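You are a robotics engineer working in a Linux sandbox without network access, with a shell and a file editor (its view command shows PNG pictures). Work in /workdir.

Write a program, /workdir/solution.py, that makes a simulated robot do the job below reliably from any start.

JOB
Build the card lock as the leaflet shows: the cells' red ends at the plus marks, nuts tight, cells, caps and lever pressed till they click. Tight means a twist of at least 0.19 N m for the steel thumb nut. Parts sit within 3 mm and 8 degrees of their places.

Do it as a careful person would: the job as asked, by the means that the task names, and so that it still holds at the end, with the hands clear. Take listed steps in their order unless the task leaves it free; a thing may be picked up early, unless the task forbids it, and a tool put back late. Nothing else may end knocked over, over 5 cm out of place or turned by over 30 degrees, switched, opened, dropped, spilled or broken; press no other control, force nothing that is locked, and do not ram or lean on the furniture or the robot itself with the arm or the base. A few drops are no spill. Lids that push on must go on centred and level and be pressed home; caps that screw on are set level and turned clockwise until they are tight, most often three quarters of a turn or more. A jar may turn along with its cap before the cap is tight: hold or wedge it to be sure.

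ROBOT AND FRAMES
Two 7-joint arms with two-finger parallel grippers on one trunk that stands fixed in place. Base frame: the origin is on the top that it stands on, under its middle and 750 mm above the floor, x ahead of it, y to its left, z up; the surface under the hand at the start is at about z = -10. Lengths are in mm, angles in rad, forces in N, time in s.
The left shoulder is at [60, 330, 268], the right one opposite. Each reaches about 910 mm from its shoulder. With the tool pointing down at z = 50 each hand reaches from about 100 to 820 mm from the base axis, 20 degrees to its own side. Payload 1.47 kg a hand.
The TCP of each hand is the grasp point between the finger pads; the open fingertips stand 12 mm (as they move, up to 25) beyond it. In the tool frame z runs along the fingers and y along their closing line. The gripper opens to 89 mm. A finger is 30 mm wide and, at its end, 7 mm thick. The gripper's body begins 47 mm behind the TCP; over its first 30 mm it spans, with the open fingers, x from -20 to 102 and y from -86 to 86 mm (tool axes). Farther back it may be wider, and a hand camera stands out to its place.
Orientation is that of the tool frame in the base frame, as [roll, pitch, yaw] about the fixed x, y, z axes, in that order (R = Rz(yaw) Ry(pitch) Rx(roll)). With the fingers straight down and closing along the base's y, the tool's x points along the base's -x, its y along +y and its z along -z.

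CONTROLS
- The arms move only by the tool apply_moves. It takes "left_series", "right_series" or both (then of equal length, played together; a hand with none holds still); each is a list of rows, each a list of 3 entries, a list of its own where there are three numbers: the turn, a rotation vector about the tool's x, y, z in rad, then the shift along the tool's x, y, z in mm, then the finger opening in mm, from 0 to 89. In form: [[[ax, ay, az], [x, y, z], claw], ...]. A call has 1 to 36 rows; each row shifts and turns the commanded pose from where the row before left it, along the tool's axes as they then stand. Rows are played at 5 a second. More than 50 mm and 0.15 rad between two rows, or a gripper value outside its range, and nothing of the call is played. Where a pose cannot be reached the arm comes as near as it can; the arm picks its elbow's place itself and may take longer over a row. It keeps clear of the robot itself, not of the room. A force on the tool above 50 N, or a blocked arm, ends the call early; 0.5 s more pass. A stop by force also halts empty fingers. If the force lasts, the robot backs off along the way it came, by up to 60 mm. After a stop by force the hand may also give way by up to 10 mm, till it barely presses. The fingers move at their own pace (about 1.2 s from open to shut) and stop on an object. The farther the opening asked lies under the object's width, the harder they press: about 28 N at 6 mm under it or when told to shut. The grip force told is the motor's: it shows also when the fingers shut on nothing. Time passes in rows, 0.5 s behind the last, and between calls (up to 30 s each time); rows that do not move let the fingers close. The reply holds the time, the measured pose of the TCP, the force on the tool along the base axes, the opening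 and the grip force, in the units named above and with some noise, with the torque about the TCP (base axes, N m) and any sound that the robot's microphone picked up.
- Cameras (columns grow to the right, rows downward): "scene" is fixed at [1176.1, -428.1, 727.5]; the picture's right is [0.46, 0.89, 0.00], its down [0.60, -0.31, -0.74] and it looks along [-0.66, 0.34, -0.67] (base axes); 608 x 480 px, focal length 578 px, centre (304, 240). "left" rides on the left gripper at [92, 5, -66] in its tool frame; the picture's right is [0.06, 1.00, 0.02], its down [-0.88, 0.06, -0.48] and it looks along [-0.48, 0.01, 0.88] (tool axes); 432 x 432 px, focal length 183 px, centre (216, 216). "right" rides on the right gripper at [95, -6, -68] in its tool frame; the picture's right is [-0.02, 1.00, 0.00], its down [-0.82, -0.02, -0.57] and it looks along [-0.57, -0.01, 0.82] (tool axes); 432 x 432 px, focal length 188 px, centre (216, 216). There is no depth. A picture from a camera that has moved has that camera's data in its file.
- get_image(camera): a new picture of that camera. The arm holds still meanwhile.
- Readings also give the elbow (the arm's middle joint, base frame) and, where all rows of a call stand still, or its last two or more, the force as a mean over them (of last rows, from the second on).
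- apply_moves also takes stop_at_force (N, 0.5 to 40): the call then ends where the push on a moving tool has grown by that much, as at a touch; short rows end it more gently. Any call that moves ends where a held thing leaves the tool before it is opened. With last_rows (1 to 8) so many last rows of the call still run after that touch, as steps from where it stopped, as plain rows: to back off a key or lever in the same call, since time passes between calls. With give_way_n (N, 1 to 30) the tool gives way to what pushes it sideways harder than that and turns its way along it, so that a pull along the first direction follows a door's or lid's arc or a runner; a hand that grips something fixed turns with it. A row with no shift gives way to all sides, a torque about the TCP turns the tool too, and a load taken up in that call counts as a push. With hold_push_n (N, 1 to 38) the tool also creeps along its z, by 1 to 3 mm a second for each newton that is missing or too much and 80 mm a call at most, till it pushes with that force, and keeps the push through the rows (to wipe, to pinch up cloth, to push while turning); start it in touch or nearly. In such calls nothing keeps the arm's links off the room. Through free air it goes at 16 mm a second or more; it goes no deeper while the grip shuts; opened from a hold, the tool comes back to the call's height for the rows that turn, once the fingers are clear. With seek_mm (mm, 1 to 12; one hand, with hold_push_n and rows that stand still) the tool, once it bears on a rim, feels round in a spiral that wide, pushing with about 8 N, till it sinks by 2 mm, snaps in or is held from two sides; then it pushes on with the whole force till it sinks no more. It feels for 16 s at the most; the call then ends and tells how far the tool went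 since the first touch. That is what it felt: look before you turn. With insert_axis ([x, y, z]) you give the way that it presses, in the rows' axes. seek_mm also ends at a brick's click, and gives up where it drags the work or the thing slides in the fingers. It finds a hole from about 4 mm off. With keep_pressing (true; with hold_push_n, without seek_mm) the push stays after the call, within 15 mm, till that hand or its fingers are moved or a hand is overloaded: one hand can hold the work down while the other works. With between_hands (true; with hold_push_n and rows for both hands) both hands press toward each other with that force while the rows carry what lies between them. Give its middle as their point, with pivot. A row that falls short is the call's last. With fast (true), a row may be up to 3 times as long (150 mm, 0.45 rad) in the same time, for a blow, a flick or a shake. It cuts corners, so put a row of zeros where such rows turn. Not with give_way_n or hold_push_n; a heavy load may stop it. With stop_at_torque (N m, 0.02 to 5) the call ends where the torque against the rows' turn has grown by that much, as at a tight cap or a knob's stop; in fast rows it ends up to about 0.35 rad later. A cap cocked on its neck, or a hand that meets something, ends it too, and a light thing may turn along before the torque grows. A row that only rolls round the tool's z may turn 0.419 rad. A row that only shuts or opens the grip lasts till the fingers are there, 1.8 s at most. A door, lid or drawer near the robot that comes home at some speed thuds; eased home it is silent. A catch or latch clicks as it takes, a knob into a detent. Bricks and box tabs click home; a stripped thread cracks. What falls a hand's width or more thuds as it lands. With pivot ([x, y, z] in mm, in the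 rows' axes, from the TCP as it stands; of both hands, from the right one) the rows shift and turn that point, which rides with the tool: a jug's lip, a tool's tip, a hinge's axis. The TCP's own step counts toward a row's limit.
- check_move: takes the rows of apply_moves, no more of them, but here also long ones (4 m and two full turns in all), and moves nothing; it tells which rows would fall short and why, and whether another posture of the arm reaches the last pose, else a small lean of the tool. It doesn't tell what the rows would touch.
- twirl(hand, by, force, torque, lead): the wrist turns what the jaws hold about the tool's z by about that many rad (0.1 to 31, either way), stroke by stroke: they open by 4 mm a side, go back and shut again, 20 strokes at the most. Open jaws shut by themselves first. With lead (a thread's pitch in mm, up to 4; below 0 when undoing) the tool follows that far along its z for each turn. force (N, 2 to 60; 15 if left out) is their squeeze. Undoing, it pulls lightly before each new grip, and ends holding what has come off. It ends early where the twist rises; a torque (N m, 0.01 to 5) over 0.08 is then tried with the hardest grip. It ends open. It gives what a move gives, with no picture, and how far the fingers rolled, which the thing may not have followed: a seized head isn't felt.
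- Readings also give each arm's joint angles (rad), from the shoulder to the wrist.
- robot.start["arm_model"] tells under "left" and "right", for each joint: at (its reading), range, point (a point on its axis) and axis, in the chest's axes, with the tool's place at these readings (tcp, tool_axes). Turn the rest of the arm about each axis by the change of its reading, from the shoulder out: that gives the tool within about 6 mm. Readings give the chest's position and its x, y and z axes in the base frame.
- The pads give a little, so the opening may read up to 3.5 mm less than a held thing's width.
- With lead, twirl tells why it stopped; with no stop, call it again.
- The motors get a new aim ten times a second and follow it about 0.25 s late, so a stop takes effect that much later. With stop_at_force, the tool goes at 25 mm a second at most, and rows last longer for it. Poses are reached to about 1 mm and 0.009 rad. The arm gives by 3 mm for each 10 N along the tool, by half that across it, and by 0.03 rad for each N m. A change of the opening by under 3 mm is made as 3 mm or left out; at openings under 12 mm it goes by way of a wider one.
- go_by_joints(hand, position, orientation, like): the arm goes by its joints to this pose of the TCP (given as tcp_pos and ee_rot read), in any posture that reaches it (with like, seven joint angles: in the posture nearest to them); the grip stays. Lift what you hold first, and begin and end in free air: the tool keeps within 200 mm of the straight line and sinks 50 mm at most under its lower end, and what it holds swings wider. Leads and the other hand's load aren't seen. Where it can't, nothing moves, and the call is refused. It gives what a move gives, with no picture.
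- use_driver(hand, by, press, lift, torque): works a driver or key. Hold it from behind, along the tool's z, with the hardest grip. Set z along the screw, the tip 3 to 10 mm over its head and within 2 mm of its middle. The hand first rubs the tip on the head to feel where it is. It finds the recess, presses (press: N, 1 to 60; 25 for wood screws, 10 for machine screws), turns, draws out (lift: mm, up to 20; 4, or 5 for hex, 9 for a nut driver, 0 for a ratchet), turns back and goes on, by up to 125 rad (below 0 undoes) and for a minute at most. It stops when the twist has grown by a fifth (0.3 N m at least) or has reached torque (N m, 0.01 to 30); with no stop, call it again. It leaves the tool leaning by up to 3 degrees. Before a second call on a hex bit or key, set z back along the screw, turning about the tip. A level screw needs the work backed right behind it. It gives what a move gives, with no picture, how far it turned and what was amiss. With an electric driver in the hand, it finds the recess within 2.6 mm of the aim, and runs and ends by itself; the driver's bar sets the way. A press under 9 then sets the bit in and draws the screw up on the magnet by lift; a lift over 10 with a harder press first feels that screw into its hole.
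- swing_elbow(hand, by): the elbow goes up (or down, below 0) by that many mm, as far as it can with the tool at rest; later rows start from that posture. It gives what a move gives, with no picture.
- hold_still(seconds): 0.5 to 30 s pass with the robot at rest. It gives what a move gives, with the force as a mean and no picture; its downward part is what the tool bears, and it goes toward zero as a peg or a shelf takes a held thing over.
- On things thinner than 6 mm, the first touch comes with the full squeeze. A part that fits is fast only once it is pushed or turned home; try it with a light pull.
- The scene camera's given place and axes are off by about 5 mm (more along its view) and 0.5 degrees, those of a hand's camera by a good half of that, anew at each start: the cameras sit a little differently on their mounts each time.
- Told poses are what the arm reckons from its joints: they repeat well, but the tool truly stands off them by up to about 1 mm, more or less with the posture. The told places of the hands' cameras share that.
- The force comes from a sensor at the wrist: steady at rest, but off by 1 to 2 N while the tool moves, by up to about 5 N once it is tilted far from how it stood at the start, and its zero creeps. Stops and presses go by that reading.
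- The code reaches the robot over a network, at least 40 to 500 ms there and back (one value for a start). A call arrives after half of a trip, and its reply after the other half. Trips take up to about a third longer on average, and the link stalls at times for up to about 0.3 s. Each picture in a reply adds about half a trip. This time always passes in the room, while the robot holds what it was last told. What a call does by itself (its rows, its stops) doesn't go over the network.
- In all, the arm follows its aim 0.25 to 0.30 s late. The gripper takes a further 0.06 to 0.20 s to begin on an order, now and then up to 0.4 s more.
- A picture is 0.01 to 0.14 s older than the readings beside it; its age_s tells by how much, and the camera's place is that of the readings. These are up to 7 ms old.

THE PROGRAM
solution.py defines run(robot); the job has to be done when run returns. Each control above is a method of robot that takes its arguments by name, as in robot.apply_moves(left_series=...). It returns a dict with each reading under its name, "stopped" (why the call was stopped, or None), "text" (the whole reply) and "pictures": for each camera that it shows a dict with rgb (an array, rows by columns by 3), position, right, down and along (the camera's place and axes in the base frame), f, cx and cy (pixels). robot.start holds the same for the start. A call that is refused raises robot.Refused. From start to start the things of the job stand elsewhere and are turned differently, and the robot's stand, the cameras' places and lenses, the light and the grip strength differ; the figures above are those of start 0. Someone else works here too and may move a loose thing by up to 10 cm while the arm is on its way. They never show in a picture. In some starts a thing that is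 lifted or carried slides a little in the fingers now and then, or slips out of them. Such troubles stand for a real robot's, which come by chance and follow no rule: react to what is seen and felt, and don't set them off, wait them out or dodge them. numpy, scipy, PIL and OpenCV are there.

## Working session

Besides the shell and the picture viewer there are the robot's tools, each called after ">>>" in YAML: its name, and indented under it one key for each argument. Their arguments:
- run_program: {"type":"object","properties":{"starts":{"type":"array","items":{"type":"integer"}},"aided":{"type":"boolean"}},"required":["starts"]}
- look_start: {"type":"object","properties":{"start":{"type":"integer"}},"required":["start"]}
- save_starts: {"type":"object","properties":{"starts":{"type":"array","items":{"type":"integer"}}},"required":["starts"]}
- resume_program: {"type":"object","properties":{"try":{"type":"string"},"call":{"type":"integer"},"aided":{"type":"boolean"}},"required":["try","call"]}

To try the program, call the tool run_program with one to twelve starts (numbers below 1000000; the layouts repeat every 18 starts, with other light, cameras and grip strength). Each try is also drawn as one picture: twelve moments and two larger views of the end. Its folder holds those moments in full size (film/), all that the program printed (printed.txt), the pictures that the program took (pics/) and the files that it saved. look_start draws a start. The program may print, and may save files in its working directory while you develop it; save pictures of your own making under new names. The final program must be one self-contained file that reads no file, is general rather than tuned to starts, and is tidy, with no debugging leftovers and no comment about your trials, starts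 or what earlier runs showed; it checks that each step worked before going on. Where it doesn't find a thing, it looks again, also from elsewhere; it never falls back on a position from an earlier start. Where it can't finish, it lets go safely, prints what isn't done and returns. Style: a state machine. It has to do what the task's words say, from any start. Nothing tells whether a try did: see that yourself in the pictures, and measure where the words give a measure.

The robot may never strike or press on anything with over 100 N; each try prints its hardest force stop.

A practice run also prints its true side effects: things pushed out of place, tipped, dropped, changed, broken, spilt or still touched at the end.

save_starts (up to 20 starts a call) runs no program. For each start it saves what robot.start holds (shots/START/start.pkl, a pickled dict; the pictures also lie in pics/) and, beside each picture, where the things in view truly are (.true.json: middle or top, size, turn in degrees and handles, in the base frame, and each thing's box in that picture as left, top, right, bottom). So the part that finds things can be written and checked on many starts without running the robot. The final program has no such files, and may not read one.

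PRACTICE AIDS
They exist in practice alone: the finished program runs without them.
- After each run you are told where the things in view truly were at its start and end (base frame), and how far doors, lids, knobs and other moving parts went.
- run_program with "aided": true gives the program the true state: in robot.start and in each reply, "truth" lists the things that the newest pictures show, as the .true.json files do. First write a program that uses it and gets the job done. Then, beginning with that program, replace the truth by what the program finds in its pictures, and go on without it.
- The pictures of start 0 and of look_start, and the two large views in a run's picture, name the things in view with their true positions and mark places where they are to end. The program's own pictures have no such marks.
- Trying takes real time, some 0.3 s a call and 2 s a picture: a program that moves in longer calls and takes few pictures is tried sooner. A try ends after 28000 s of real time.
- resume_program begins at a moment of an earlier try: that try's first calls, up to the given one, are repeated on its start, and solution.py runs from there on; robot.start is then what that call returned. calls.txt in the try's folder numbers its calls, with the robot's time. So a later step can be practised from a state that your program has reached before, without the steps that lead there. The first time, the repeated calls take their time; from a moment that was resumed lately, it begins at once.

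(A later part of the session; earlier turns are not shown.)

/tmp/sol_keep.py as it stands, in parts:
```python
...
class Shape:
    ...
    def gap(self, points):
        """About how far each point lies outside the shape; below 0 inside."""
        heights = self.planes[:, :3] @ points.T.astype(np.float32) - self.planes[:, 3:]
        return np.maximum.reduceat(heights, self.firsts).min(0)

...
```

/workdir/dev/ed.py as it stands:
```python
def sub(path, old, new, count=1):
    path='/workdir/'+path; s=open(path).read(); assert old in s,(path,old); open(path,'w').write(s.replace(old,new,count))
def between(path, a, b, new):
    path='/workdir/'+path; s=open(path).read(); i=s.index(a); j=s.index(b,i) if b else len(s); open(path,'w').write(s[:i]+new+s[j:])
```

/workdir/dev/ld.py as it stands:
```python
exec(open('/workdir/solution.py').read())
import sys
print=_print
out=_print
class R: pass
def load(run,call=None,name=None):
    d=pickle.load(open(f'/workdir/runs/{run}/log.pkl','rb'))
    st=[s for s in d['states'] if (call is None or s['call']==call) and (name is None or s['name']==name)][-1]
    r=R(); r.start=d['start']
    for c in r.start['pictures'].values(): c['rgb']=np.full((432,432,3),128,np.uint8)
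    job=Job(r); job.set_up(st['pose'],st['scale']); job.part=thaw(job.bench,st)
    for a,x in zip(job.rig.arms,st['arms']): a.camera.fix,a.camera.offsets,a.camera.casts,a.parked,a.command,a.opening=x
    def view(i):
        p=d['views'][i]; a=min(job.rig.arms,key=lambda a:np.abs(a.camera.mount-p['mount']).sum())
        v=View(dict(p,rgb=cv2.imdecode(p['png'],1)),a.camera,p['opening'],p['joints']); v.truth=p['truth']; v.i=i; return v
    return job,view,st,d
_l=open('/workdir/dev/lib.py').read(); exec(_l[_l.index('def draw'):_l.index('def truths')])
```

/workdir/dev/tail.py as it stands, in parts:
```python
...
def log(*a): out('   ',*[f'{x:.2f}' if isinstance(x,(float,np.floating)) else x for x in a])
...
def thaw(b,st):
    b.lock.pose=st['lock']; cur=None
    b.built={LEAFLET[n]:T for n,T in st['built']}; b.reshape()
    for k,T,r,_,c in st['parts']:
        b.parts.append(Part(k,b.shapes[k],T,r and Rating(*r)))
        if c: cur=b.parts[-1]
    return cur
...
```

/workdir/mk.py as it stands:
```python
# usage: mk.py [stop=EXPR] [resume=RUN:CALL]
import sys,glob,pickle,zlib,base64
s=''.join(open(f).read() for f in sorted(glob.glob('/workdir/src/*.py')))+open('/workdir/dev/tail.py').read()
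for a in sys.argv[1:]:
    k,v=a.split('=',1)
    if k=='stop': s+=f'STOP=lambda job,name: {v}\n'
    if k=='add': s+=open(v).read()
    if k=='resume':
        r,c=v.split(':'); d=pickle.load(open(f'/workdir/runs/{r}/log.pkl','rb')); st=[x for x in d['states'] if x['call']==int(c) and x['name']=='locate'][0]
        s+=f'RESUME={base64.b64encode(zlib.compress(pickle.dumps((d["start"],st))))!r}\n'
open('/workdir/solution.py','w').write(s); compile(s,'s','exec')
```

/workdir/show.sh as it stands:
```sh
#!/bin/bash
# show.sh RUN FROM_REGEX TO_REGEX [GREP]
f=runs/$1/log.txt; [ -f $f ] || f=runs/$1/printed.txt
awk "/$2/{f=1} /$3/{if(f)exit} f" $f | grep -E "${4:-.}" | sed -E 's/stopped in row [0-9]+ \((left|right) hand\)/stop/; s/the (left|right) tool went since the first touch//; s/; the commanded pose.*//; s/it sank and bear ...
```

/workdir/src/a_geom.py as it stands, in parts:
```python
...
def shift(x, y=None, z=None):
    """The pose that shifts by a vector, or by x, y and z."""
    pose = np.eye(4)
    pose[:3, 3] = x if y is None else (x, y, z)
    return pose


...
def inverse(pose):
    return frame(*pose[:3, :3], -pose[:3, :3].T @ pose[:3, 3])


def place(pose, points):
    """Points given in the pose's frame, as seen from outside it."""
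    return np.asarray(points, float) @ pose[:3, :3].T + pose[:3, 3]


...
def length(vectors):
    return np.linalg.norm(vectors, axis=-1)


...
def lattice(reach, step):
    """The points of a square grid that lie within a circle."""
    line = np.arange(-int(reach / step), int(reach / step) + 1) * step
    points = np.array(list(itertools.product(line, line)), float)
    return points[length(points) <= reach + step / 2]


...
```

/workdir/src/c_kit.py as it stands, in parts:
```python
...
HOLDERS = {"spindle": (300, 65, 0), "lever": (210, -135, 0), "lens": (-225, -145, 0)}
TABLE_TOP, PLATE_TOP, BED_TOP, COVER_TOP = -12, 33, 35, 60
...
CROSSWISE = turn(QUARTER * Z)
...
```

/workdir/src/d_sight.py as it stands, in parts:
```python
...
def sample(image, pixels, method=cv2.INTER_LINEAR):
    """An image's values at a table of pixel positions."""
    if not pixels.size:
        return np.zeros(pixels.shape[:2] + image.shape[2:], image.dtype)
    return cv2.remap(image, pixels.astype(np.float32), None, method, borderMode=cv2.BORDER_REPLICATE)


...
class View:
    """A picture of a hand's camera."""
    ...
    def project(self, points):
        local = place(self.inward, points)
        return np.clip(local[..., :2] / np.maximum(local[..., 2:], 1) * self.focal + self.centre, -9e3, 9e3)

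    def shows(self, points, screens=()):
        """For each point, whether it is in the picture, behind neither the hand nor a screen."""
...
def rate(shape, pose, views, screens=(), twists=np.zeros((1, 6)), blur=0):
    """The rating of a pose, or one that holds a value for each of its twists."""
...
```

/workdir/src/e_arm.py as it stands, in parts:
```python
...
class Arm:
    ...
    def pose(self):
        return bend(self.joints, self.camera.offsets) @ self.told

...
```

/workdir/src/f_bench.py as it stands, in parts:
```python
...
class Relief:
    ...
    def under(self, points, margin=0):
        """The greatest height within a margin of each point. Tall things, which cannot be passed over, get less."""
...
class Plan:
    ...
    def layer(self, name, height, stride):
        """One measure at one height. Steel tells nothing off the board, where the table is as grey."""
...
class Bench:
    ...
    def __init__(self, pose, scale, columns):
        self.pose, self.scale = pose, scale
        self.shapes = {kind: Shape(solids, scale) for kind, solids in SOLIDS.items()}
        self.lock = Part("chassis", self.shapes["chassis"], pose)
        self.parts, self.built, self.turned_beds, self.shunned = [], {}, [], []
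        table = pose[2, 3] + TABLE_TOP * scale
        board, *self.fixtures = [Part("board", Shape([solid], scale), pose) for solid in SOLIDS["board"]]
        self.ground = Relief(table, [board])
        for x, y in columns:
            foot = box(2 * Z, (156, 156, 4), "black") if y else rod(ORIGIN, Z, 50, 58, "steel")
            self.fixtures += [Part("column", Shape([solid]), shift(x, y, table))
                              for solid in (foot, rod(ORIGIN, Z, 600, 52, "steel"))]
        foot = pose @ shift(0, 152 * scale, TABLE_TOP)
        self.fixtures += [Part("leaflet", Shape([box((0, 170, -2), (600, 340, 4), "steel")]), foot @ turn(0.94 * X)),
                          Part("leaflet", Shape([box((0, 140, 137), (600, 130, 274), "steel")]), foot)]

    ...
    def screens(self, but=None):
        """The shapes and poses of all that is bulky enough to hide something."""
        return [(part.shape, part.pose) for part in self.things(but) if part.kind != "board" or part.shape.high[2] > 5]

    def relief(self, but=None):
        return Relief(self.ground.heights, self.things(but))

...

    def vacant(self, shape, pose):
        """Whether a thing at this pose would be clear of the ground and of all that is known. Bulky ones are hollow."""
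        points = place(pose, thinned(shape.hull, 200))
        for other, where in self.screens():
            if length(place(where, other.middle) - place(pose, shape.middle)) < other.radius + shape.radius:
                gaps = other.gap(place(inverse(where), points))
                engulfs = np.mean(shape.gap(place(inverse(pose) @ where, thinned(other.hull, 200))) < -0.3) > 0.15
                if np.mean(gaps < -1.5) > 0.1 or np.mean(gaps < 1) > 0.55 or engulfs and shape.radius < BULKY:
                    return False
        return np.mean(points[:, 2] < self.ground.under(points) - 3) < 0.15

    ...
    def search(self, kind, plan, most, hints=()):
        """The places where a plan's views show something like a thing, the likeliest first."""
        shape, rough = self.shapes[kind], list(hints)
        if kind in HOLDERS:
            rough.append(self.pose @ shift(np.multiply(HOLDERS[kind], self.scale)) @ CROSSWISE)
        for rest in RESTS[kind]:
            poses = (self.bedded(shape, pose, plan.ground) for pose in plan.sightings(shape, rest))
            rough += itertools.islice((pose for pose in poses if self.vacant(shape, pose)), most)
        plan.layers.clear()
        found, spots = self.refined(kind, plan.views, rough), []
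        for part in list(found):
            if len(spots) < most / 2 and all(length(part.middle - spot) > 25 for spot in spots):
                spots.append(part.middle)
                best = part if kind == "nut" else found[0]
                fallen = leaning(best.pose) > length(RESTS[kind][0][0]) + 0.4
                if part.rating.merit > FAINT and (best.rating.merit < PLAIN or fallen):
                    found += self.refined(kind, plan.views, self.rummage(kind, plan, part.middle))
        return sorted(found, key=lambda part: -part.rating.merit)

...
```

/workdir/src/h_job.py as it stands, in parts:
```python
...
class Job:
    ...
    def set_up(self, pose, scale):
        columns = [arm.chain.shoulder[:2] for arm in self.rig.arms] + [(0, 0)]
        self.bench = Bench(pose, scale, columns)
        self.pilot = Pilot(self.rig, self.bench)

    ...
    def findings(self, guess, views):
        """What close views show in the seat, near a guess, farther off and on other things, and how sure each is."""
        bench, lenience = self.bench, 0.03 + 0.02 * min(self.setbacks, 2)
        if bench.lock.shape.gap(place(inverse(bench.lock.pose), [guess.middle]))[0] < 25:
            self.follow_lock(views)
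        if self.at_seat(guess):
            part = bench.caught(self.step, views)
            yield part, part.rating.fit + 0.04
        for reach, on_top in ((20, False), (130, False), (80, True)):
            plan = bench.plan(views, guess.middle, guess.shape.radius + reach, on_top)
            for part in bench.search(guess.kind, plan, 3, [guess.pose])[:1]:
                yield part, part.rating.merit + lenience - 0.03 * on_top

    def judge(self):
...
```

```bash
cd /workdir && export OMP_NUM_THREADS=1 && cat > v/t.py <<'E'
exec(open('/workdir/dev/ld.py').read())
import glob
tab=collections.defaultdict(list)
for run in sorted(glob.glob('runs/02[68]_*'))[int(sys.argv[1])::2]:
    job,view,st,d=load(run[5:],None,'end')
    b=job.bench; o=[]
    for a in job.rig.arms: a.camera.casts=[]
    V=[view(i) for i in range(0,min(100,len(d['views'])))]
    g=lattice(700,12); pts=place(b.pose,np.c_[g,np.full(len(g),TABLE_TOP*b.scale)]); rel=b.relief()
    pts=pts[(rel.under(pts,20)<pts[:,2]+1)&(pts[:,0]>70)&(length(g-(0,-70))<450)]
    plate=place(b.pose,np.array([(x,y,33) for x in range(-5,125,4) for y in range(-16,17,4)])*b.scale)
    tints={}
    for a in job.rig.arms:
        T=[];S=[]
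        for v in V[:40]:
            if v.camera is a.camera:
                for P,L,ok in((pts,T,1),(plate,S,2<=v.i<12)):
                  s=v.shows(P,b.screens() if P is pts else ())
                  if s.sum()>10 and ok:
                    t=np.log(sample(v.layer('image'),v.project(P[s])[None])[0]+1e-3); L.append(np.median(t-t.mean(1,keepdims=True),0))
        tints[a]=[np.log(a.camera.tint),np.median(T,0),np.median(S,0),(np.median(T,0)+np.median(S,0))/2]
        o+=[a.side[0],*[(t*100).round().astype(int) for t in tints[a][1:3]]]
    print(run[5:],*o,flush=True)
    for s in d['states']:
        if s['name']=='choose_grasp':
            job.set_up(s['pose'],s['scale']); p=thaw(job.bench,s); vs=[view(i) for i in range(s['nview']-3,s['nview'])]; r=[]
            for n in range(4):
                for a in job.rig.arms: a.camera.casts=[tints[a][n]]
                View.layer.cache_clear(); r.append(rate(p.shape,p.pose,vs,job.bench.screens(but=p)).paints)
            tab[p.kind].append(r)
pickle.dump(dict(tab),open(f'v/tab{sys.argv[1]}.pkl','wb'))
E
python v/t.py 0 > v/f1.txt & python v/t.py 1; wait; cat v/f1.txt; python - <<'E'
import pickle,numpy as np
np.set_printoptions(precision=2,suppress=True)
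a,b=(pickle.load(open(f'/workdir/v/tab{i}.pkl','rb')) for i in (0,1))
for k in a:
    t=np.array(a[k]+b[k]); print(k,len(t),'mean',t.mean(0),'p10',np.percentile(t,10,axis=0),'min',t.min(0))
E
```

```text
026_start13 l [ 7 -3 -3] [ 15  -1 -15] r [10 -1 -8] [ 12   1 -13]
026_start15 l [-1  7 -6] [  7   6 -13] r [ 5  2 -7] [ 11   1 -12]
026_start19 l [ 9  0 -9] [ 12  -3 -10] r [ 6  0 -7] [ 8 -2 -6]
026_start3 l [ 8 -1 -7] [ 11  -1 -10] r [11 -3 -8] [ 13  -3 -11]
028_start20 l [ 8 -1 -6] [ 14  -3 -12] r [ 2  3 -5] [ 7  1 -7]
028_start22 l [ 4  3 -8] [ 11   8 -19] r [ 13  -1 -13] [ 17   3 -20]
028_start25 l [ 10   5 -15] [ 13   4 -17] r [ 10   1 -11] [ 12   0 -12]
028_start27 l [  7   3 -10] [  8   3 -11] r [  6   5 -11] [ 5  4 -9]
026_start0 l [ 0  1 -1] [ 4 -1 -3] r [-14   5   9] [-13   5   8]
026_start14 l [ 6  3 -9] [  8   3 -10] r [ 5  4 -9] [ 6  3 -9]
026_start16 l [ 3  1 -4] [  9   2 -11] r [10 -4 -5] [ 14  -4 -10]
026_start24 l [ 11  -1 -10] [ 14   1 -14] r [ 16   0 -15] [ 17   1 -18]
028_start18 l [ 4  0 -3] [ 4  0 -4] r [-4  1  2] [-5  2  3]
028_start21 l [  7   3 -10] [ 10   2 -12] r [ 4  4 -8] [ 5  3 -9]
028_start23 l [ 6 -2 -4] [10 -3 -7] r [ 2  2 -4] [ 4  0 -4]
028_start26 l [ 6  1 -8] [ 12   2 -15] r [ 4  2 -6] [  9   3 -11]
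cell 66 mean [0.76 0.76 0.77 0.77] p10 [0.64 0.64 0.69 0.67] min [0.6  0.61 0.64 0.62]
circuit 16 mean [0.85 0.86 0.87 0.87] p10 [0.8  0.82 0.83 0.83] min [0.76 0.78 0.81 0.8 ]
motor 17 mean [0.74 0.75 0.75 0.75] p10 [0.61 0.61 0.6  0.61] min [0.59 0.55 0.53 0.54]
cassette 20 mean [0.87 0.86 0.83 0.84] p10 [0.8  0.79 0.75 0.77] min [0.73 0.72 0.71 0.72]
spindle 18 mean [0.77 0.78 0.76 0.77] p10 [0.69 0.69 0.68 0.69] min [0.64 0.66 0.62 0.66]
cover 17 mean [0.88 0.87 0.85 0.86] p10 [0.83 0.83 0.8  0.82] min [0.79 0.79 0.78 0.79]
nut 32 mean [0.91 0.91 0.91 0.91] p10 [0.85 0.86 0.85 0.86] min [0.81 0.8  0.83 0.83]
cap 19 mean [0.79 0.79 0.77 0.79] p10 [0.75 0.75 0.73 0.75] min [0.69 0.72 0.66 0.72]
lens 24 mean [0.91 0.9  0.85 0.88] p10 [0.79 0.79 0.65 0.77] min [0.71 0.7  0.49 0.71]
lever 37 mean [0.86 0.87 0.88 0.88] p10 [0.77 0.79 0.79 0.77] min [0.54 0.53 0.72 0.69]
```

```bash
cd /workdir && export OMP_NUM_THREADS=1 && python - <<'E'
exec(open('/workdir/dev/ed.py').read())
sub('src/f_bench.py','''        if kind in HOLDERS:
            rough.append(self.pose @ shift(np.multiply(HOLDERS[kind], self.scale)) @ CROSSWISE)
''','''        if kind in self.holders:
            rough.append(self.holders[kind])
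''')
sub('src/f_bench.py','''        table = pose[2, 3] + TABLE_TOP * scale
''','''        self.holders = {kind: pose @ shift(np.multiply(spot, scale)) @ CROSSWISE for kind, spot in HOLDERS.items()}
        table = pose[2, 3] + TABLE_TOP * scale
''')
sub('src/f_bench.py','''    def vacant(self, shape, pose):''','''    def gap_to_lock(self, part):
        return self.lock.shape.gap(place(inverse(self.lock.pose), [part.middle]))[0]

    def in_holder(self, part):
        return part.kind in self.holders and length((part.pose - self.holders[part.kind])[:3, 3]) < 6

    def vacant(self, shape, pose):''')
sub('src/h_job.py','''        if bench.lock.shape.gap(place(inverse(bench.lock.pose), [guess.middle]))[0] < 25:''','''        if bench.gap_to_lock(guess) < 25:''')
sub('src/h_job.py','''                yield part, part.rating.merit + lenience - 0.03 * on_top
''','''                unusual = on_top or bench.gap_to_lock(part) < 15
                yield part, part.rating.merit + lenience + 0.08 * bench.in_holder(part) - 0.03 * unusual
''')
E
python mk.py
```

```text
(no output)
```

>>> run_program:
  starts: [28,29,30,31,32,33,34,35]
  aided: true

```text
start 28: the program ran to its end; ended at 1993 s after 943 calls; force stops 0; side effects: none; picture: runs/031_start28/film.png
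truly, at the start (base frame, mm): spring cassette middle [450.0, -168.0, 16.0], turned 169.0 degrees; square spindle middle [500.0, -204.0, 32.0], turned -173.0 degrees; clutch motor middle [334.0, 72.0, 18.0], turned -31.0 degrees; reader circuit middle [515.0, -282.0, 11.0], turned 9.0 degrees; bronze lock cover middle [274.0, 42.0, 22.0], turned -88.0 degrees; lock cell middle [458.0, 345.0, 15.0], turned 88.0 degrees; lock cell middle [463.0, 259.0, 15.0], turned -86.0 degrees; lock cell middle [377.0, 343.0, 15.0], turned 86.0 degrees; lock cell middle [387.0, 247.0, 15.0], turned -89.0 degrees; steel thumb nut middle [338.0, 356.0, 15.0], turned -95.0 degrees; steel thumb nut middle [336.0, 243.0, 15.0], turned 176.0 degrees; round reader cap middle [264.0, 393.0, 3.0], turned 74.0 degrees; green signal lens middle [180.0, 196.0, 3.0], turned -100.0 degrees; door lever middle [295.0, -176.0, 18.0], turned -40.0 degrees; lock chassis middle [410.0, 52.0, 44.0], turned -86.0 degrees; card lock board middle [368.0, 49.0, 15.0], turned -86.0 degrees
truly, at the end (base frame, mm): bronze lock cover middle [411.0, 54.0, 50.0], turned -86.0 degrees; steel thumb nut middle [419.0, -69.0, 71.0], turned 75.0 degrees; steel thumb nut middle [402.0, 177.0, 71.0], turned 99.0 degrees; round reader cap middle [412.0, 36.0, 68.0], turned 169.0 degrees; green signal lens middle [410.0, 73.0, 68.0], turned 179.0 degrees; door lever middle [373.0, -42.0, 86.0], turned -86.0 degrees
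[943] The lock is built.
[943] END left 0 t 1993.3 MB 508

start 29: the program ran to its end; ended at 2393 s after 998 calls; force stops 0; side effects: none; picture: runs/031_start29/film.png
truly, at the start (base frame, mm): spring cassette middle [194.0, 423.0, 11.0], turned -109.0 degrees; square spindle middle [450.0, -199.0, 29.0], turned -1.0 degrees; clutch motor middle [349.0, -89.0, 14.0], turned 171.0 degrees; reader circuit middle [425.0, -224.0, 11.0], turned -81.0 degrees; bronze lock cover middle [235.0, 93.0, 18.0], turned 96.0 degrees; lock cell middle [419.0, 407.0, 10.0], turned 96.0 degrees; lock cell middle [428.0, 324.0, 10.0], turned -84.0 degrees; lock cell middle [341.0, 393.0, 10.0], turned -88.0 degrees; lock cell middle [371.0, 334.0, 10.0], turned 92.0 degrees; steel thumb nut middle [269.0, 456.0, -1.0], turned 124.0 degrees; steel thumb nut middle [280.0, 278.0, 11.0], turned 67.0 degrees; round reader cap middle [472.0, 153.0, 10.0], turned 136.0 degrees; card lock leaflet middle [635.0, 63.0, 115.0], turned -85.0 degrees; lock chassis middle [377.0, 107.0, 41.0], turned -84.0 degrees; card lock board middle [333.0, 103.0, 11.0], turned -84.0 degrees
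truly, at the end (base frame, mm): bronze lock cover middle [378.0, 108.0, 48.0], turned -84.0 degrees; steel thumb nut middle [364.0, 235.0, 70.0], turned 168.0 degrees; steel thumb nut middle [390.0, -20.0, 70.0], turned 112.0 degrees; round reader cap middle [380.0, 89.0, 66.0], turned -82.0 degrees; green signal lens middle [376.0, 128.0, 66.0], turned 95.0 degrees; door lever middle [340.0, 6.0, 85.0], turned -85.0 degrees
[127] Setback: the cell has left the hand.
[998] The lock is built.
[998] END left 0 t 2392.3 MB 518

start 30: the program ran to its end; ended at 1813 s after 982 calls; force stops 0; side effects: none; picture: runs/031_start30/film.png
truly, at the start (base frame, mm): spring cassette middle [206.0, 231.0, 12.0], turned -179.0 degrees; square spindle middle [486.0, -277.0, 29.0], turned 172.0 degrees; clutch motor middle [453.0, -223.0, 15.0], turned 12.0 degrees; reader circuit middle [372.0, -318.0, 12.0], turned 68.0 degrees; bronze lock cover middle [192.0, -28.0, 19.0], turned 89.0 degrees; lock cell middle [425.0, 268.0, 11.0], turned 95.0 degrees; lock cell middle [409.0, 197.0, 11.0], turned -83.0 degrees; lock cell middle [370.0, 272.0, 11.0], turned 88.0 degrees; lock cell middle [375.0, 183.0, 11.0], turned 95.0 degrees; steel thumb nut middle [305.0, 333.0, 0.0], turned -107.0 degrees; steel thumb nut middle [309.0, 186.0, 12.0], turned -17.0 degrees; round reader cap middle [336.0, -227.0, 11.0], turned -85.0 degrees; green signal lens middle [169.0, 152.0, 11.0], turned -41.0 degrees; door lever middle [267.0, -281.0, 15.0], turned 162.0 degrees; lock chassis middle [381.0, -21.0, 41.0], turned -85.0 degrees; card lock board middle [339.0, -25.0, 12.0], turned -85.0 degrees
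truly, at the end (base frame, mm): bronze lock cover middle [382.0, -21.0, 47.0], turned -85.0 degrees; steel thumb nut middle [393.0, -145.0, 68.0], turned -112.0 degrees; steel thumb nut middle [370.0, 103.0, 68.0], turned 58.0 degrees; round reader cap middle [384.0, -40.0, 65.0], turned 77.0 degrees; green signal lens middle [380.0, -2.0, 65.0], turned -78.0 degrees; door lever middle [345.0, -118.0, 83.0], turned -86.0 degrees
[982] The lock is built.
[982] END left 0 t 1812.6 MB 449

start 31: the program ran to its end; ended at 1798 s after 971 calls; force stops 0; side effects: none; picture: runs/031_start31/film.png
truly, at the start (base frame, mm): spring cassette middle [492.0, -235.0, 18.0], turned -3.0 degrees; square spindle middle [468.0, -311.0, 34.0], turned -28.0 degrees; clutch motor middle [489.0, -79.0, 20.0], turned 95.0 degrees; reader circuit middle [373.0, -357.0, 13.0], turned -135.0 degrees; bronze lock cover middle [188.0, -163.0, 19.0], turned -93.0 degrees; lock cell middle [485.0, 259.0, 17.0], turned 79.0 degrees; lock cell middle [452.0, 195.0, 17.0], turned -87.0 degrees; lock cell middle [395.0, 249.0, 17.0], turned 97.0 degrees; lock cell middle [413.0, 188.0, 17.0], turned -84.0 degrees; steel thumb nut middle [359.0, 325.0, 10.0], turned 39.0 degrees; steel thumb nut middle [363.0, 204.0, 17.0], turned 30.0 degrees; round reader cap middle [296.0, 347.0, 6.0], turned 57.0 degrees; green signal lens middle [283.0, 149.0, 17.0], turned 114.0 degrees; door lever middle [288.0, -269.0, 20.0], turned 154.0 degrees; lock chassis middle [408.0, -11.0, 46.0], turned -88.0 degrees; card lock board middle [366.0, -13.0, 17.0], turned -88.0 degrees
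truly, at the end (base frame, mm): bronze lock cover middle [407.0, -12.0, 52.0], turned -88.0 degrees; steel thumb nut middle [411.0, -132.0, 73.0], turned -71.0 degrees; steel thumb nut middle [403.0, 110.0, 73.0], turned 135.0 degrees; round reader cap middle [408.0, -30.0, 70.0], turned -73.0 degrees; green signal lens middle [407.0, 7.0, 70.0], turned 3.0 degrees; door lever middle [366.0, -106.0, 87.0], turned -88.0 degrees
[971] The lock is built.
[971] END left 0 t 1798.4 MB 446

start 32: the program ran to its end; ended at 2156 s after 1095 calls; force stops 0; side effects: none; picture: runs/031_start32/film.png
truly, at the start (base frame, mm): spring cassette middle [253.0, 236.0, 14.0], turned 30.0 degrees; square spindle middle [500.0, -305.0, 31.0], turned -176.0 degrees; clutch motor middle [501.0, -29.0, 17.0], turned -129.0 degrees; reader circuit middle [374.0, -382.0, 3.0], turned -87.0 degrees; bronze lock cover middle [282.0, -33.0, 20.0], turned -86.0 degrees; lock cell middle [441.0, 258.0, 13.0], turned 98.0 degrees; lock cell middle [443.0, 181.0, 13.0], turned -92.0 degrees; lock cell middle [402.0, 257.0, 13.0], turned -85.0 degrees; lock cell middle [410.0, 173.0, 13.0], turned 96.0 degrees; steel thumb nut middle [284.0, 279.0, 14.0], turned 141.0 degrees; steel thumb nut middle [316.0, 158.0, 14.0], turned -48.0 degrees; round reader cap middle [518.0, 49.0, 13.0], turned -11.0 degrees; green signal lens middle [199.0, -135.0, 2.0], turned -106.0 degrees; door lever middle [289.0, -255.0, 16.0], turned 108.0 degrees; lock chassis middle [416.0, -21.0, 42.0], turned -85.0 degrees; card lock board middle [374.0, -24.0, 14.0], turned -85.0 degrees
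truly, at the end (base frame, mm): bronze lock cover middle [414.0, -22.0, 48.0], turned -85.0 degrees; steel thumb nut middle [424.0, -142.0, 69.0], turned -42.0 degrees; steel thumb nut middle [404.0, 99.0, 69.0], turned 157.0 degrees; round reader cap middle [416.0, -41.0, 66.0], turned -31.0 degrees; green signal lens middle [413.0, -4.0, 66.0], turned -51.0 degrees; door lever middle [378.0, -118.0, 83.0], turned -85.0 degrees
[1095] The lock is built.
[1095] END left 0 t 2155.8 MB 473

start 33: the program ran to its end; ended at 2226 s after 1234 calls; force stops 0; side effects: none; picture: runs/031_start33/film.png
truly, at the start (base frame, mm): spring cassette middle [501.0, -33.0, 13.0], turned 50.0 degrees; square spindle middle [415.0, -248.0, 33.0], turned 137.0 degrees; clutch motor middle [406.0, -181.0, 19.0], turned 160.0 degrees; reader circuit middle [342.0, -299.0, 12.0], turned -77.0 degrees; bronze lock cover middle [172.0, 103.0, 20.0], turned 71.0 degrees; lock cell middle [467.0, 328.0, 15.0], turned -85.0 degrees; lock cell middle [465.0, 254.0, 15.0], turned -94.0 degrees; lock cell middle [413.0, 305.0, 15.0], turned 89.0 degrees; lock cell middle [407.0, 242.0, 15.0], turned 87.0 degrees; steel thumb nut middle [390.0, 407.0, 4.0], turned 24.0 degrees; steel thumb nut middle [362.0, 226.0, 16.0], turned -159.0 degrees; round reader cap middle [259.0, 327.0, 15.0], turned -22.0 degrees; green signal lens middle [219.0, 354.0, 15.0], turned 106.0 degrees; door lever middle [231.0, -181.0, 18.0], turned 20.0 degrees; lock chassis middle [384.0, 44.0, 44.0], turned -93.0 degrees; card lock board middle [343.0, 46.0, 16.0], turned -93.0 degrees
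truly, at the end (base frame, mm): bronze lock cover middle [386.0, 44.0, 50.0], turned -93.0 degrees; steel thumb nut middle [379.0, -77.0, 71.0], turned 53.0 degrees; steel thumb nut middle [393.0, 165.0, 71.0], turned -44.0 degrees; round reader cap middle [385.0, 25.0, 68.0], turned -107.0 degrees; green signal lens middle [388.0, 62.0, 68.0], turned 96.0 degrees; door lever middle [336.0, -46.0, 86.0], turned -94.0 degrees
[1019] Setback: the right hand did not arrive: stopped in row 13 (right hand): the held thing left the tool; the commanded pose is now the measured one.
[1126] Setback: the lever does not go into its seat.
[1129] Setback: the right hand did not arrive: stopped in row 14 (right hand): the held thing left the tool; the commanded pose is now the measured one.
[1234] The lock is built.
[1234] END left 0 t 2225.7 MB 490

start 34: the program ran to its end; ended at 2052 s after 1037 calls; force stops 0; side effects: none; picture: runs/031_start34/film.png
truly, at the start (base frame, mm): spring cassette middle [509.0, 205.0, 7.0], turned 1.0 degrees; square spindle middle [443.0, -235.0, 28.0], turned -73.0 degrees; clutch motor middle [443.0, -128.0, 14.0], turned 36.0 degrees; reader circuit middle [316.0, -209.0, 12.0], turned -156.0 degrees; bronze lock cover middle [257.0, 62.0, 18.0], turned 91.0 degrees; lock cell middle [453.0, 354.0, 11.0], turned 84.0 degrees; lock cell middle [453.0, 266.0, 11.0], turned -88.0 degrees; lock cell middle [396.0, 330.0, 11.0], turned -91.0 degrees; lock cell middle [381.0, 255.0, 11.0], turned 103.0 degrees; steel thumb nut middle [349.0, 333.0, 11.0], turned -79.0 degrees; steel thumb nut middle [345.0, 280.0, 11.0], turned 79.0 degrees; round reader cap middle [159.0, 415.0, 0.0], turned 179.0 degrees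; green signal lens middle [199.0, 94.0, 11.0], turned 58.0 degrees; door lever middle [191.0, -115.0, 11.0], turned -172.0 degrees; card lock leaflet middle [648.0, -25.0, 119.0], turned -90.0 degrees; lock chassis middle [391.0, 65.0, 40.0], turned -88.0 degrees
truly, at the end (base frame, mm): bronze lock cover middle [392.0, 66.0, 46.0], turned -88.0 degrees; steel thumb nut middle [395.0, -55.0, 67.0], turned -135.0 degrees; steel thumb nut middle [388.0, 187.0, 67.0], turned -164.0 degrees; round reader cap middle [392.0, 48.0, 64.0], turned 94.0 degrees; green signal lens middle [391.0, 85.0, 64.0], turned -63.0 degrees; door lever middle [350.0, -27.0, 81.0], turned -88.0 degrees
[890] Setback: the right hand did not arrive: stopped in row 7 (right hand): the held thing left the tool; the commanded pose is now the measured one.
[1037] The lock is built.
[1037] END left 0 t 2051.6 MB 451

start 35: the program ran to its end; ended at 1761 s after 945 calls; force stops 0; side effects: none; picture: runs/031_start35/film.png
truly, at the start (base frame, mm): spring cassette middle [389.0, -228.0, 10.0], turned 41.0 degrees; square spindle middle [420.0, -335.0, 27.0], turned -24.0 degrees; clutch motor middle [498.0, 3.0, 13.0], turned -63.0 degrees; reader circuit middle [315.0, -316.0, 10.0], turned 30.0 degrees; bronze lock cover middle [190.0, -69.0, 15.0], turned -85.0 degrees; lock cell middle [525.0, 236.0, 9.0], turned 90.0 degrees; lock cell middle [498.0, 162.0, 9.0], turned -95.0 degrees; lock cell middle [465.0, 239.0, 9.0], turned 83.0 degrees; lock cell middle [441.0, 168.0, 9.0], turned 82.0 degrees; steel thumb nut middle [431.0, 294.0, 10.0], turned -9.0 degrees; steel thumb nut middle [370.0, 208.0, 10.0], turned 106.0 degrees; round reader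 cap middle [305.0, 332.0, -3.0], turned 125.0 degrees; green signal lens middle [332.0, 227.0, 9.0], turned 63.0 degrees; door lever middle [255.0, -274.0, 25.0], turned -5.0 degrees; lock chassis middle [408.0, -38.0, 40.0], turned -95.0 degrees; card lock leaflet middle [656.0, -58.0, 124.0], turned -99.0 degrees
truly, at the end (base frame, mm): bronze lock cover middle [408.0, -38.0, 46.0], turned -95.0 degrees; steel thumb nut middle [397.0, -164.0, 68.0], turned -157.0 degrees; steel thumb nut middle [419.0, 89.0, 68.0], turned 18.0 degrees; round reader cap middle [406.0, -57.0, 64.0], turned 53.0 degrees; green signal lens middle [410.0, -19.0, 64.0], turned -49.0 degrees; door lever middle [354.0, -131.0, 83.0], turned -95.0 degrees
[945] The lock is built.
[945] END left 0 t 1760.8 MB 482
```

```bash
cd /workdir; ./show.sh 031_start33 'locate lever' XXX | grep -v "track\|SHORT" | cut -c1-160 | awk '/land/{n++; if(n>7&&n<34)next}1' | head -90
```

```text
[995 t1819 cpu189 v162] locate lever
 close 50 lever [231.2 -180.8 18.7] z [0.34 -0.94 0.01] <m0.47 e0.46 p0.87 s1.01> err [-0.8 0.2 0.7] tilt 90 yaw 20.0
[1006 t1832 cpu192 v165] judge lever
[1006 t1832 cpu192 v165] choose_grasp lever
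 grasp 1 right 7.11 tilt 0.24/1.40 [-1.95 -29.32 32.63] 17 18 4
[1010 t1839 cpu194 v165] pick lever
 pregrasp [-0.08 -0.65 -0.05] <m0.51 e0.50 p0.89 s1.02>
 left 0.57 width -0.27 27.8 [0. -0.1 1.4]
 hold v166 [0.51 0.51] [0.1 0.1 0.] [0.1 0.2 0.3] [-0.1 0.1 0.4] [0. 0. 0.5] err [-0.7 0.4 0.1]
[1016 t1847 cpu194 v167] carry lever
 TRUE-SLIDE 1019 apply_moves [15.3 -11.6 23.6] -> [70.4 47.3 82.] 0.00
 MISS 1019 [148.79 -32.84 -17.49] [13.1 45.5 -75.2]
Setback: the right hand did not arrive: stop: the held thing left the tool
[1019 t1852 cpu194 v167] recover lever
[1021 t1854 cpu194 v167] locate lever
 close 52 lever [159.9 -184.6 14.7] z [0.9 0.44 -0.01] <m0.47 e0.48 p0.97 s0.90> err [-0.1 1.4 -0.3] tilt 90 yaw -64.0
[1034 t1868 cpu212 v170] locate lever
 close 54 lever [159.9 -184.8 15.2] z [0.9 0.44 -0.02] <m0.49 e0.48 p0.95 s0.98> err [-0.1 1.2 0.2] tilt 90 yaw -64.0
[1047 t1909 cpu215 v173] judge lever
[1047 t1909 cpu215 v173] choose_grasp lever
 grasp 1 right 8.63 tilt 0.50/1.41 [-0.94 -29.32 33.12] 17 6 8
[1051 t1915 cpu216 v173] pick lever
 pregrasp [-0.39 0.25 0.05] <m0.48 e0.48 p0.96 s0.97>
 left 0.45 width -0.27 27.8 [0.3 0.5 0.7]
 hold v174 [0.51 0.53] [0.1 -0.2 -0.] [0. -0.2 -0.] [0.1 -0.2 1.1] [-0.3 -2.3 -0.1] err [-1.1 -0.4 -0.9]
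[1057 t1923 cpu216 v175] carry lever
 TRUE-SLIDE 1061 apply_moves [13. 12. 34.2] -> [16.2 11.5 37.2] 16.00
 hold v175 [0.22 0.23] [-0.1 0.2 0.] [0. 0.3 -0.] [0.4 0.4 0.6] [-0.1 9.2 0.2] err [-3.6 0.5 -4.8]
[1063 t1935 cpu216 v176] insert lever
 hold v176 [0.23 0.22] [0. -0.2 -0.] [0.2 -0.1 -0.7] [0.5 0.1 0.3] [-0.5 9.3 0.1] err [-3.3 0.4 -4.9]
 land [0. 0. 0.] -> [-0.04 0.12 24.89] [-0.24 -0.13 0.26] [-0.2 0.2 3.3]
 land [0.03 -0.73 -0.27] -> [0.64 -0.06 24.7] [-0.23 -0.34 -0.25] [-0.5 0.5 4.]
 hold v177 [0.2 0.22] [-0.1 0.2 -0.] [-0.2 -0. 0.6] [-0.2 0.8 0.4] [-0.4 10.3 0.6] err [-2.9 0.1 -4.5]
 land [-0.79 -0.86 0.02] -> [-0.42 0.06 24.89] [0.27 -0.32 -0.34] [0. 0.3 3.5]
 land [-0.51 -1.49 0.13] -> [-0.02 0.05 25.03] [0.2 -0.23 0.24] [-0.1 0.4 3.5]
 land [-0.59 -1.89 0.04] -> [-0.57 -0.96 25.18] [0.19 -0.31 0.24] [-0.4 0.4 3.7]
 land [0.56 -0.07 0.1] -> [1.31 1.07 24.96] [0.23 -0.28 0.24] [-0.3 0.4 3.5]
 land [0.11 -2.01 -0.22] -> [0.73 -0.73 25.01] [-0.3 -0.26 -0.2] [-0.2 0.2 3.8]
 hold v178 [0.24 0.22] [0.1 -0.1 0.1] [0.1 0.1 -0.4] [0.5 0.6 0.4] [0.2 9.8 0.3] err [-3.5 -0.3 -4.9]
 hold v179 [0.23 0.22] [0. 0.2 -0.] [0. -0.1 0.] [0.5 0.7 0.2] [-0.4 9.3 0.9] err [-3.6 0.3 -4.9]
 hold v180 [0.24 0.24] [-0. 0.1 0.] [-0.1 0. 0.1] [-0.2 0.9 0.3] [-0.6 9.8 0.7] err [-2.9 0.2 -4.8]
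 hold v181 [0.22 0.21] [-0.1 -0. -0.] [-0.1 -0.1 0.3] [-0.2 0.9 0.3] [-0.7 9.6 0.7] err [-3.2 0.3 -5.4]
Setback: the lever does not go into its seat.
[1126 t2035 cpu218 v182] recover lever
[1126 t2035 cpu218 v182] put_aside lever
 TRUE-SLIDE 1129 apply_moves [15.5 12.4 38.] -> [62.2 5. 130.1] 0.00
 MISS 1129 [108.51 -31.54 -21.09] [61.73 -27.94 149.11]
Setback: the right hand did not arrive: stop: the held thing left the tool
[1129 t2039 cpu218 v182] recover lever
[1131 t2041 cpu218 v182] locate lever
 close 53 lever [349. -145.3 18.8] z [-0.86 -0.51 0.01] <m0.46 e0.46 p0.84 s1.02> err [-0. -0.3 0.8] tilt 90 yaw -59.0
[1142 t2060 cpu235 v185] locate lever
 close 56 lever [349.4 -146.1 18.2] z [-0.86 -0.51 0.01] <m0.49 e0.50 p0.84 s0.97> err [0.4 -1.1 0.2] tilt 90 yaw -59.0
[1153 t2086 cpu238 v188] judge lever
[1153 t2086 cpu238 v188] choose_grasp lever
 grasp 1 right 7.33 tilt 0.52/1.42 [-2.2 -30.76 33.34] 17 18 8
[1158 t2093 cpu239 v188] pick lever
 pregrasp [0.13 0.14 0.03] <m0.45 e0.44 p0.79 s1.02>
 left 0.37 width -0.27 27.4 [0.8 0.2 0.8]
 hold v189 [0.51 0.51] [0.1 0. 0.] [-0.1 -0. 0.1] [-0. 0. 0.3] [0.1 -0.1 -0.] err [-1. 0.6 0.8]
[1164 t2101 cpu239 v190] carry lever
 hold v190 [0.38 0.38] [0.2 -0. 0.2] [0. 0.3 0.1] [0.2 0.1 0.3] [-0.1 0.4 0.] err [-0.7 -0.3 0.5]
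[1168 t2106 cpu239 v191] insert lever
 hold v191 [0.46 0.46] [-0. -0.1 0.] [0. -0. -0.1] [-0.2 -0.1 -0.2] [-0.3 -0.2 0.2] err [-1.2 -0.2 0.6]
[1172 t2114 cpu240 v192] release lever
 TRUE-SLIDE 1173 apply_moves [15.3 12.7 23.2] -> [17.2 14.9 23.] 24.50
 TRUE-MOVE 1173 apply_moves spindle [381. -49. 63. 0.] -> [380. -49. 63. 3.]
[1174 t2117 cpu240 v192] locate lever
 close 50 lever [337.7 -60.9 83.] z [-0.07 -0.04 1.] <m0.44 e0.46 p0.82 s0.90> err [1.7 0.1 -1.] tilt 6 yaw -75.0
[1188 t2150 cpu243 v195] judge lever
 SEAT lever [0.56 0.22 1.66] 18.69 <m0.44 e0.46 p0.82 s0.90> False
[1188 t2150 cpu243 v195] choose_grasp lever
 grasp 0 left 1.35 tilt 0.08/0.00 [-0. -9. 33.78] 22 18 8
[1198 t2167 cpu243 v195] pick lever
 pregrasp [-0.11 -0.6 0.02] <m0.59 e0.59 p0.93 s0.96>
 left 0.60 width 0.08 27.7 [-0.5 -1.3 0.]
[1203 t2173 cpu243 v196] straighten lever
 TRUE-MOVE 1204 apply_moves spindle [380. -49. 63. 3.] -> [381. -48. 63. 0.]
 hold v196 [0.64 0.64] [-0.4 -0. -0.2] [0.5 0. -0.3] [-0.4 -0. -0.3] [0.7 -0. -0.3] err [0.9 0.4 1.]
 TRUE-MOVE 1207 apply_moves spindle [381. -48. 63. 0.] -> [382. -48. 63. 3.]
[1207 t2179 cpu243 v197] push_home lever
 push 14 [1.69 -0.65 1.] [-0.39 -0.34 0.05] [-1.9 -0.2 13.8] 
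 push 22 [1.89 -0.86 -0.6] [-0.22 -0.35 0.16] [-6.1 4.6 21.2] 
 TRUE-SLIDE 1210 apply_moves [-37.2 -0.4 35.1] -> [-38.9 -0.4 27.] 22.30
 push 30 [3.59 -0.87 -8.5] [-0.23 -0.52 0.39] [-6. 6.4 29.4] 
 push 38 [3.69 -0.97 -8.9] [-0.28 -0.52 0.39] [-9.4 10. 38.1] 
 TRUE-SLIDE 1212 apply_moves [-39. -0.5 26.6] -> [-43.7 0.2 31.5] 30.40
[1213 t2193 cpu243 v197] fasten lever
[1213 t2193 cpu243 v197] press lever
 touch [0.75 0.08 4.85] [-0.8 -1.2 1.]
```

```bash
cd /workdir && cat dev/moves.py | head -30; grep -c "" runs/031_*/log.txt; grep -h "SOUND" runs/031_*/log.txt | awk '{$2="";print}' | sort | uniq -c
```

```text
# moves.py RUN [names...] : when things truly moved
import pickle,sys,numpy as np
d=pickle.load(open(f'/workdir/runs/{sys.argv[1]}/log.pkl','rb')); last={}
for i,v in enumerate(d['views']):
    for t in v['truth']:
        if any(n in t['name'] for n in sys.argv[2:]):
            x=np.r_[t['centre'],t['yaw'],t['tilt']]
            if t['name'] not in last or np.abs(last[t['name']]-x).max()>1.5: print('v',i,t['name'],x); last[t['name']]=x
runs/031_start28/log.txt:467
runs/031_start29/log.txt:489
runs/031_start30/log.txt:471
runs/031_start31/log.txt:477
runs/031_start32/log.txt:518
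runs/031_start33/log.txt:607
runs/031_start34/log.txt:504
runs/031_start35/log.txt:455
     56 SOUND  apply_moves snap
```

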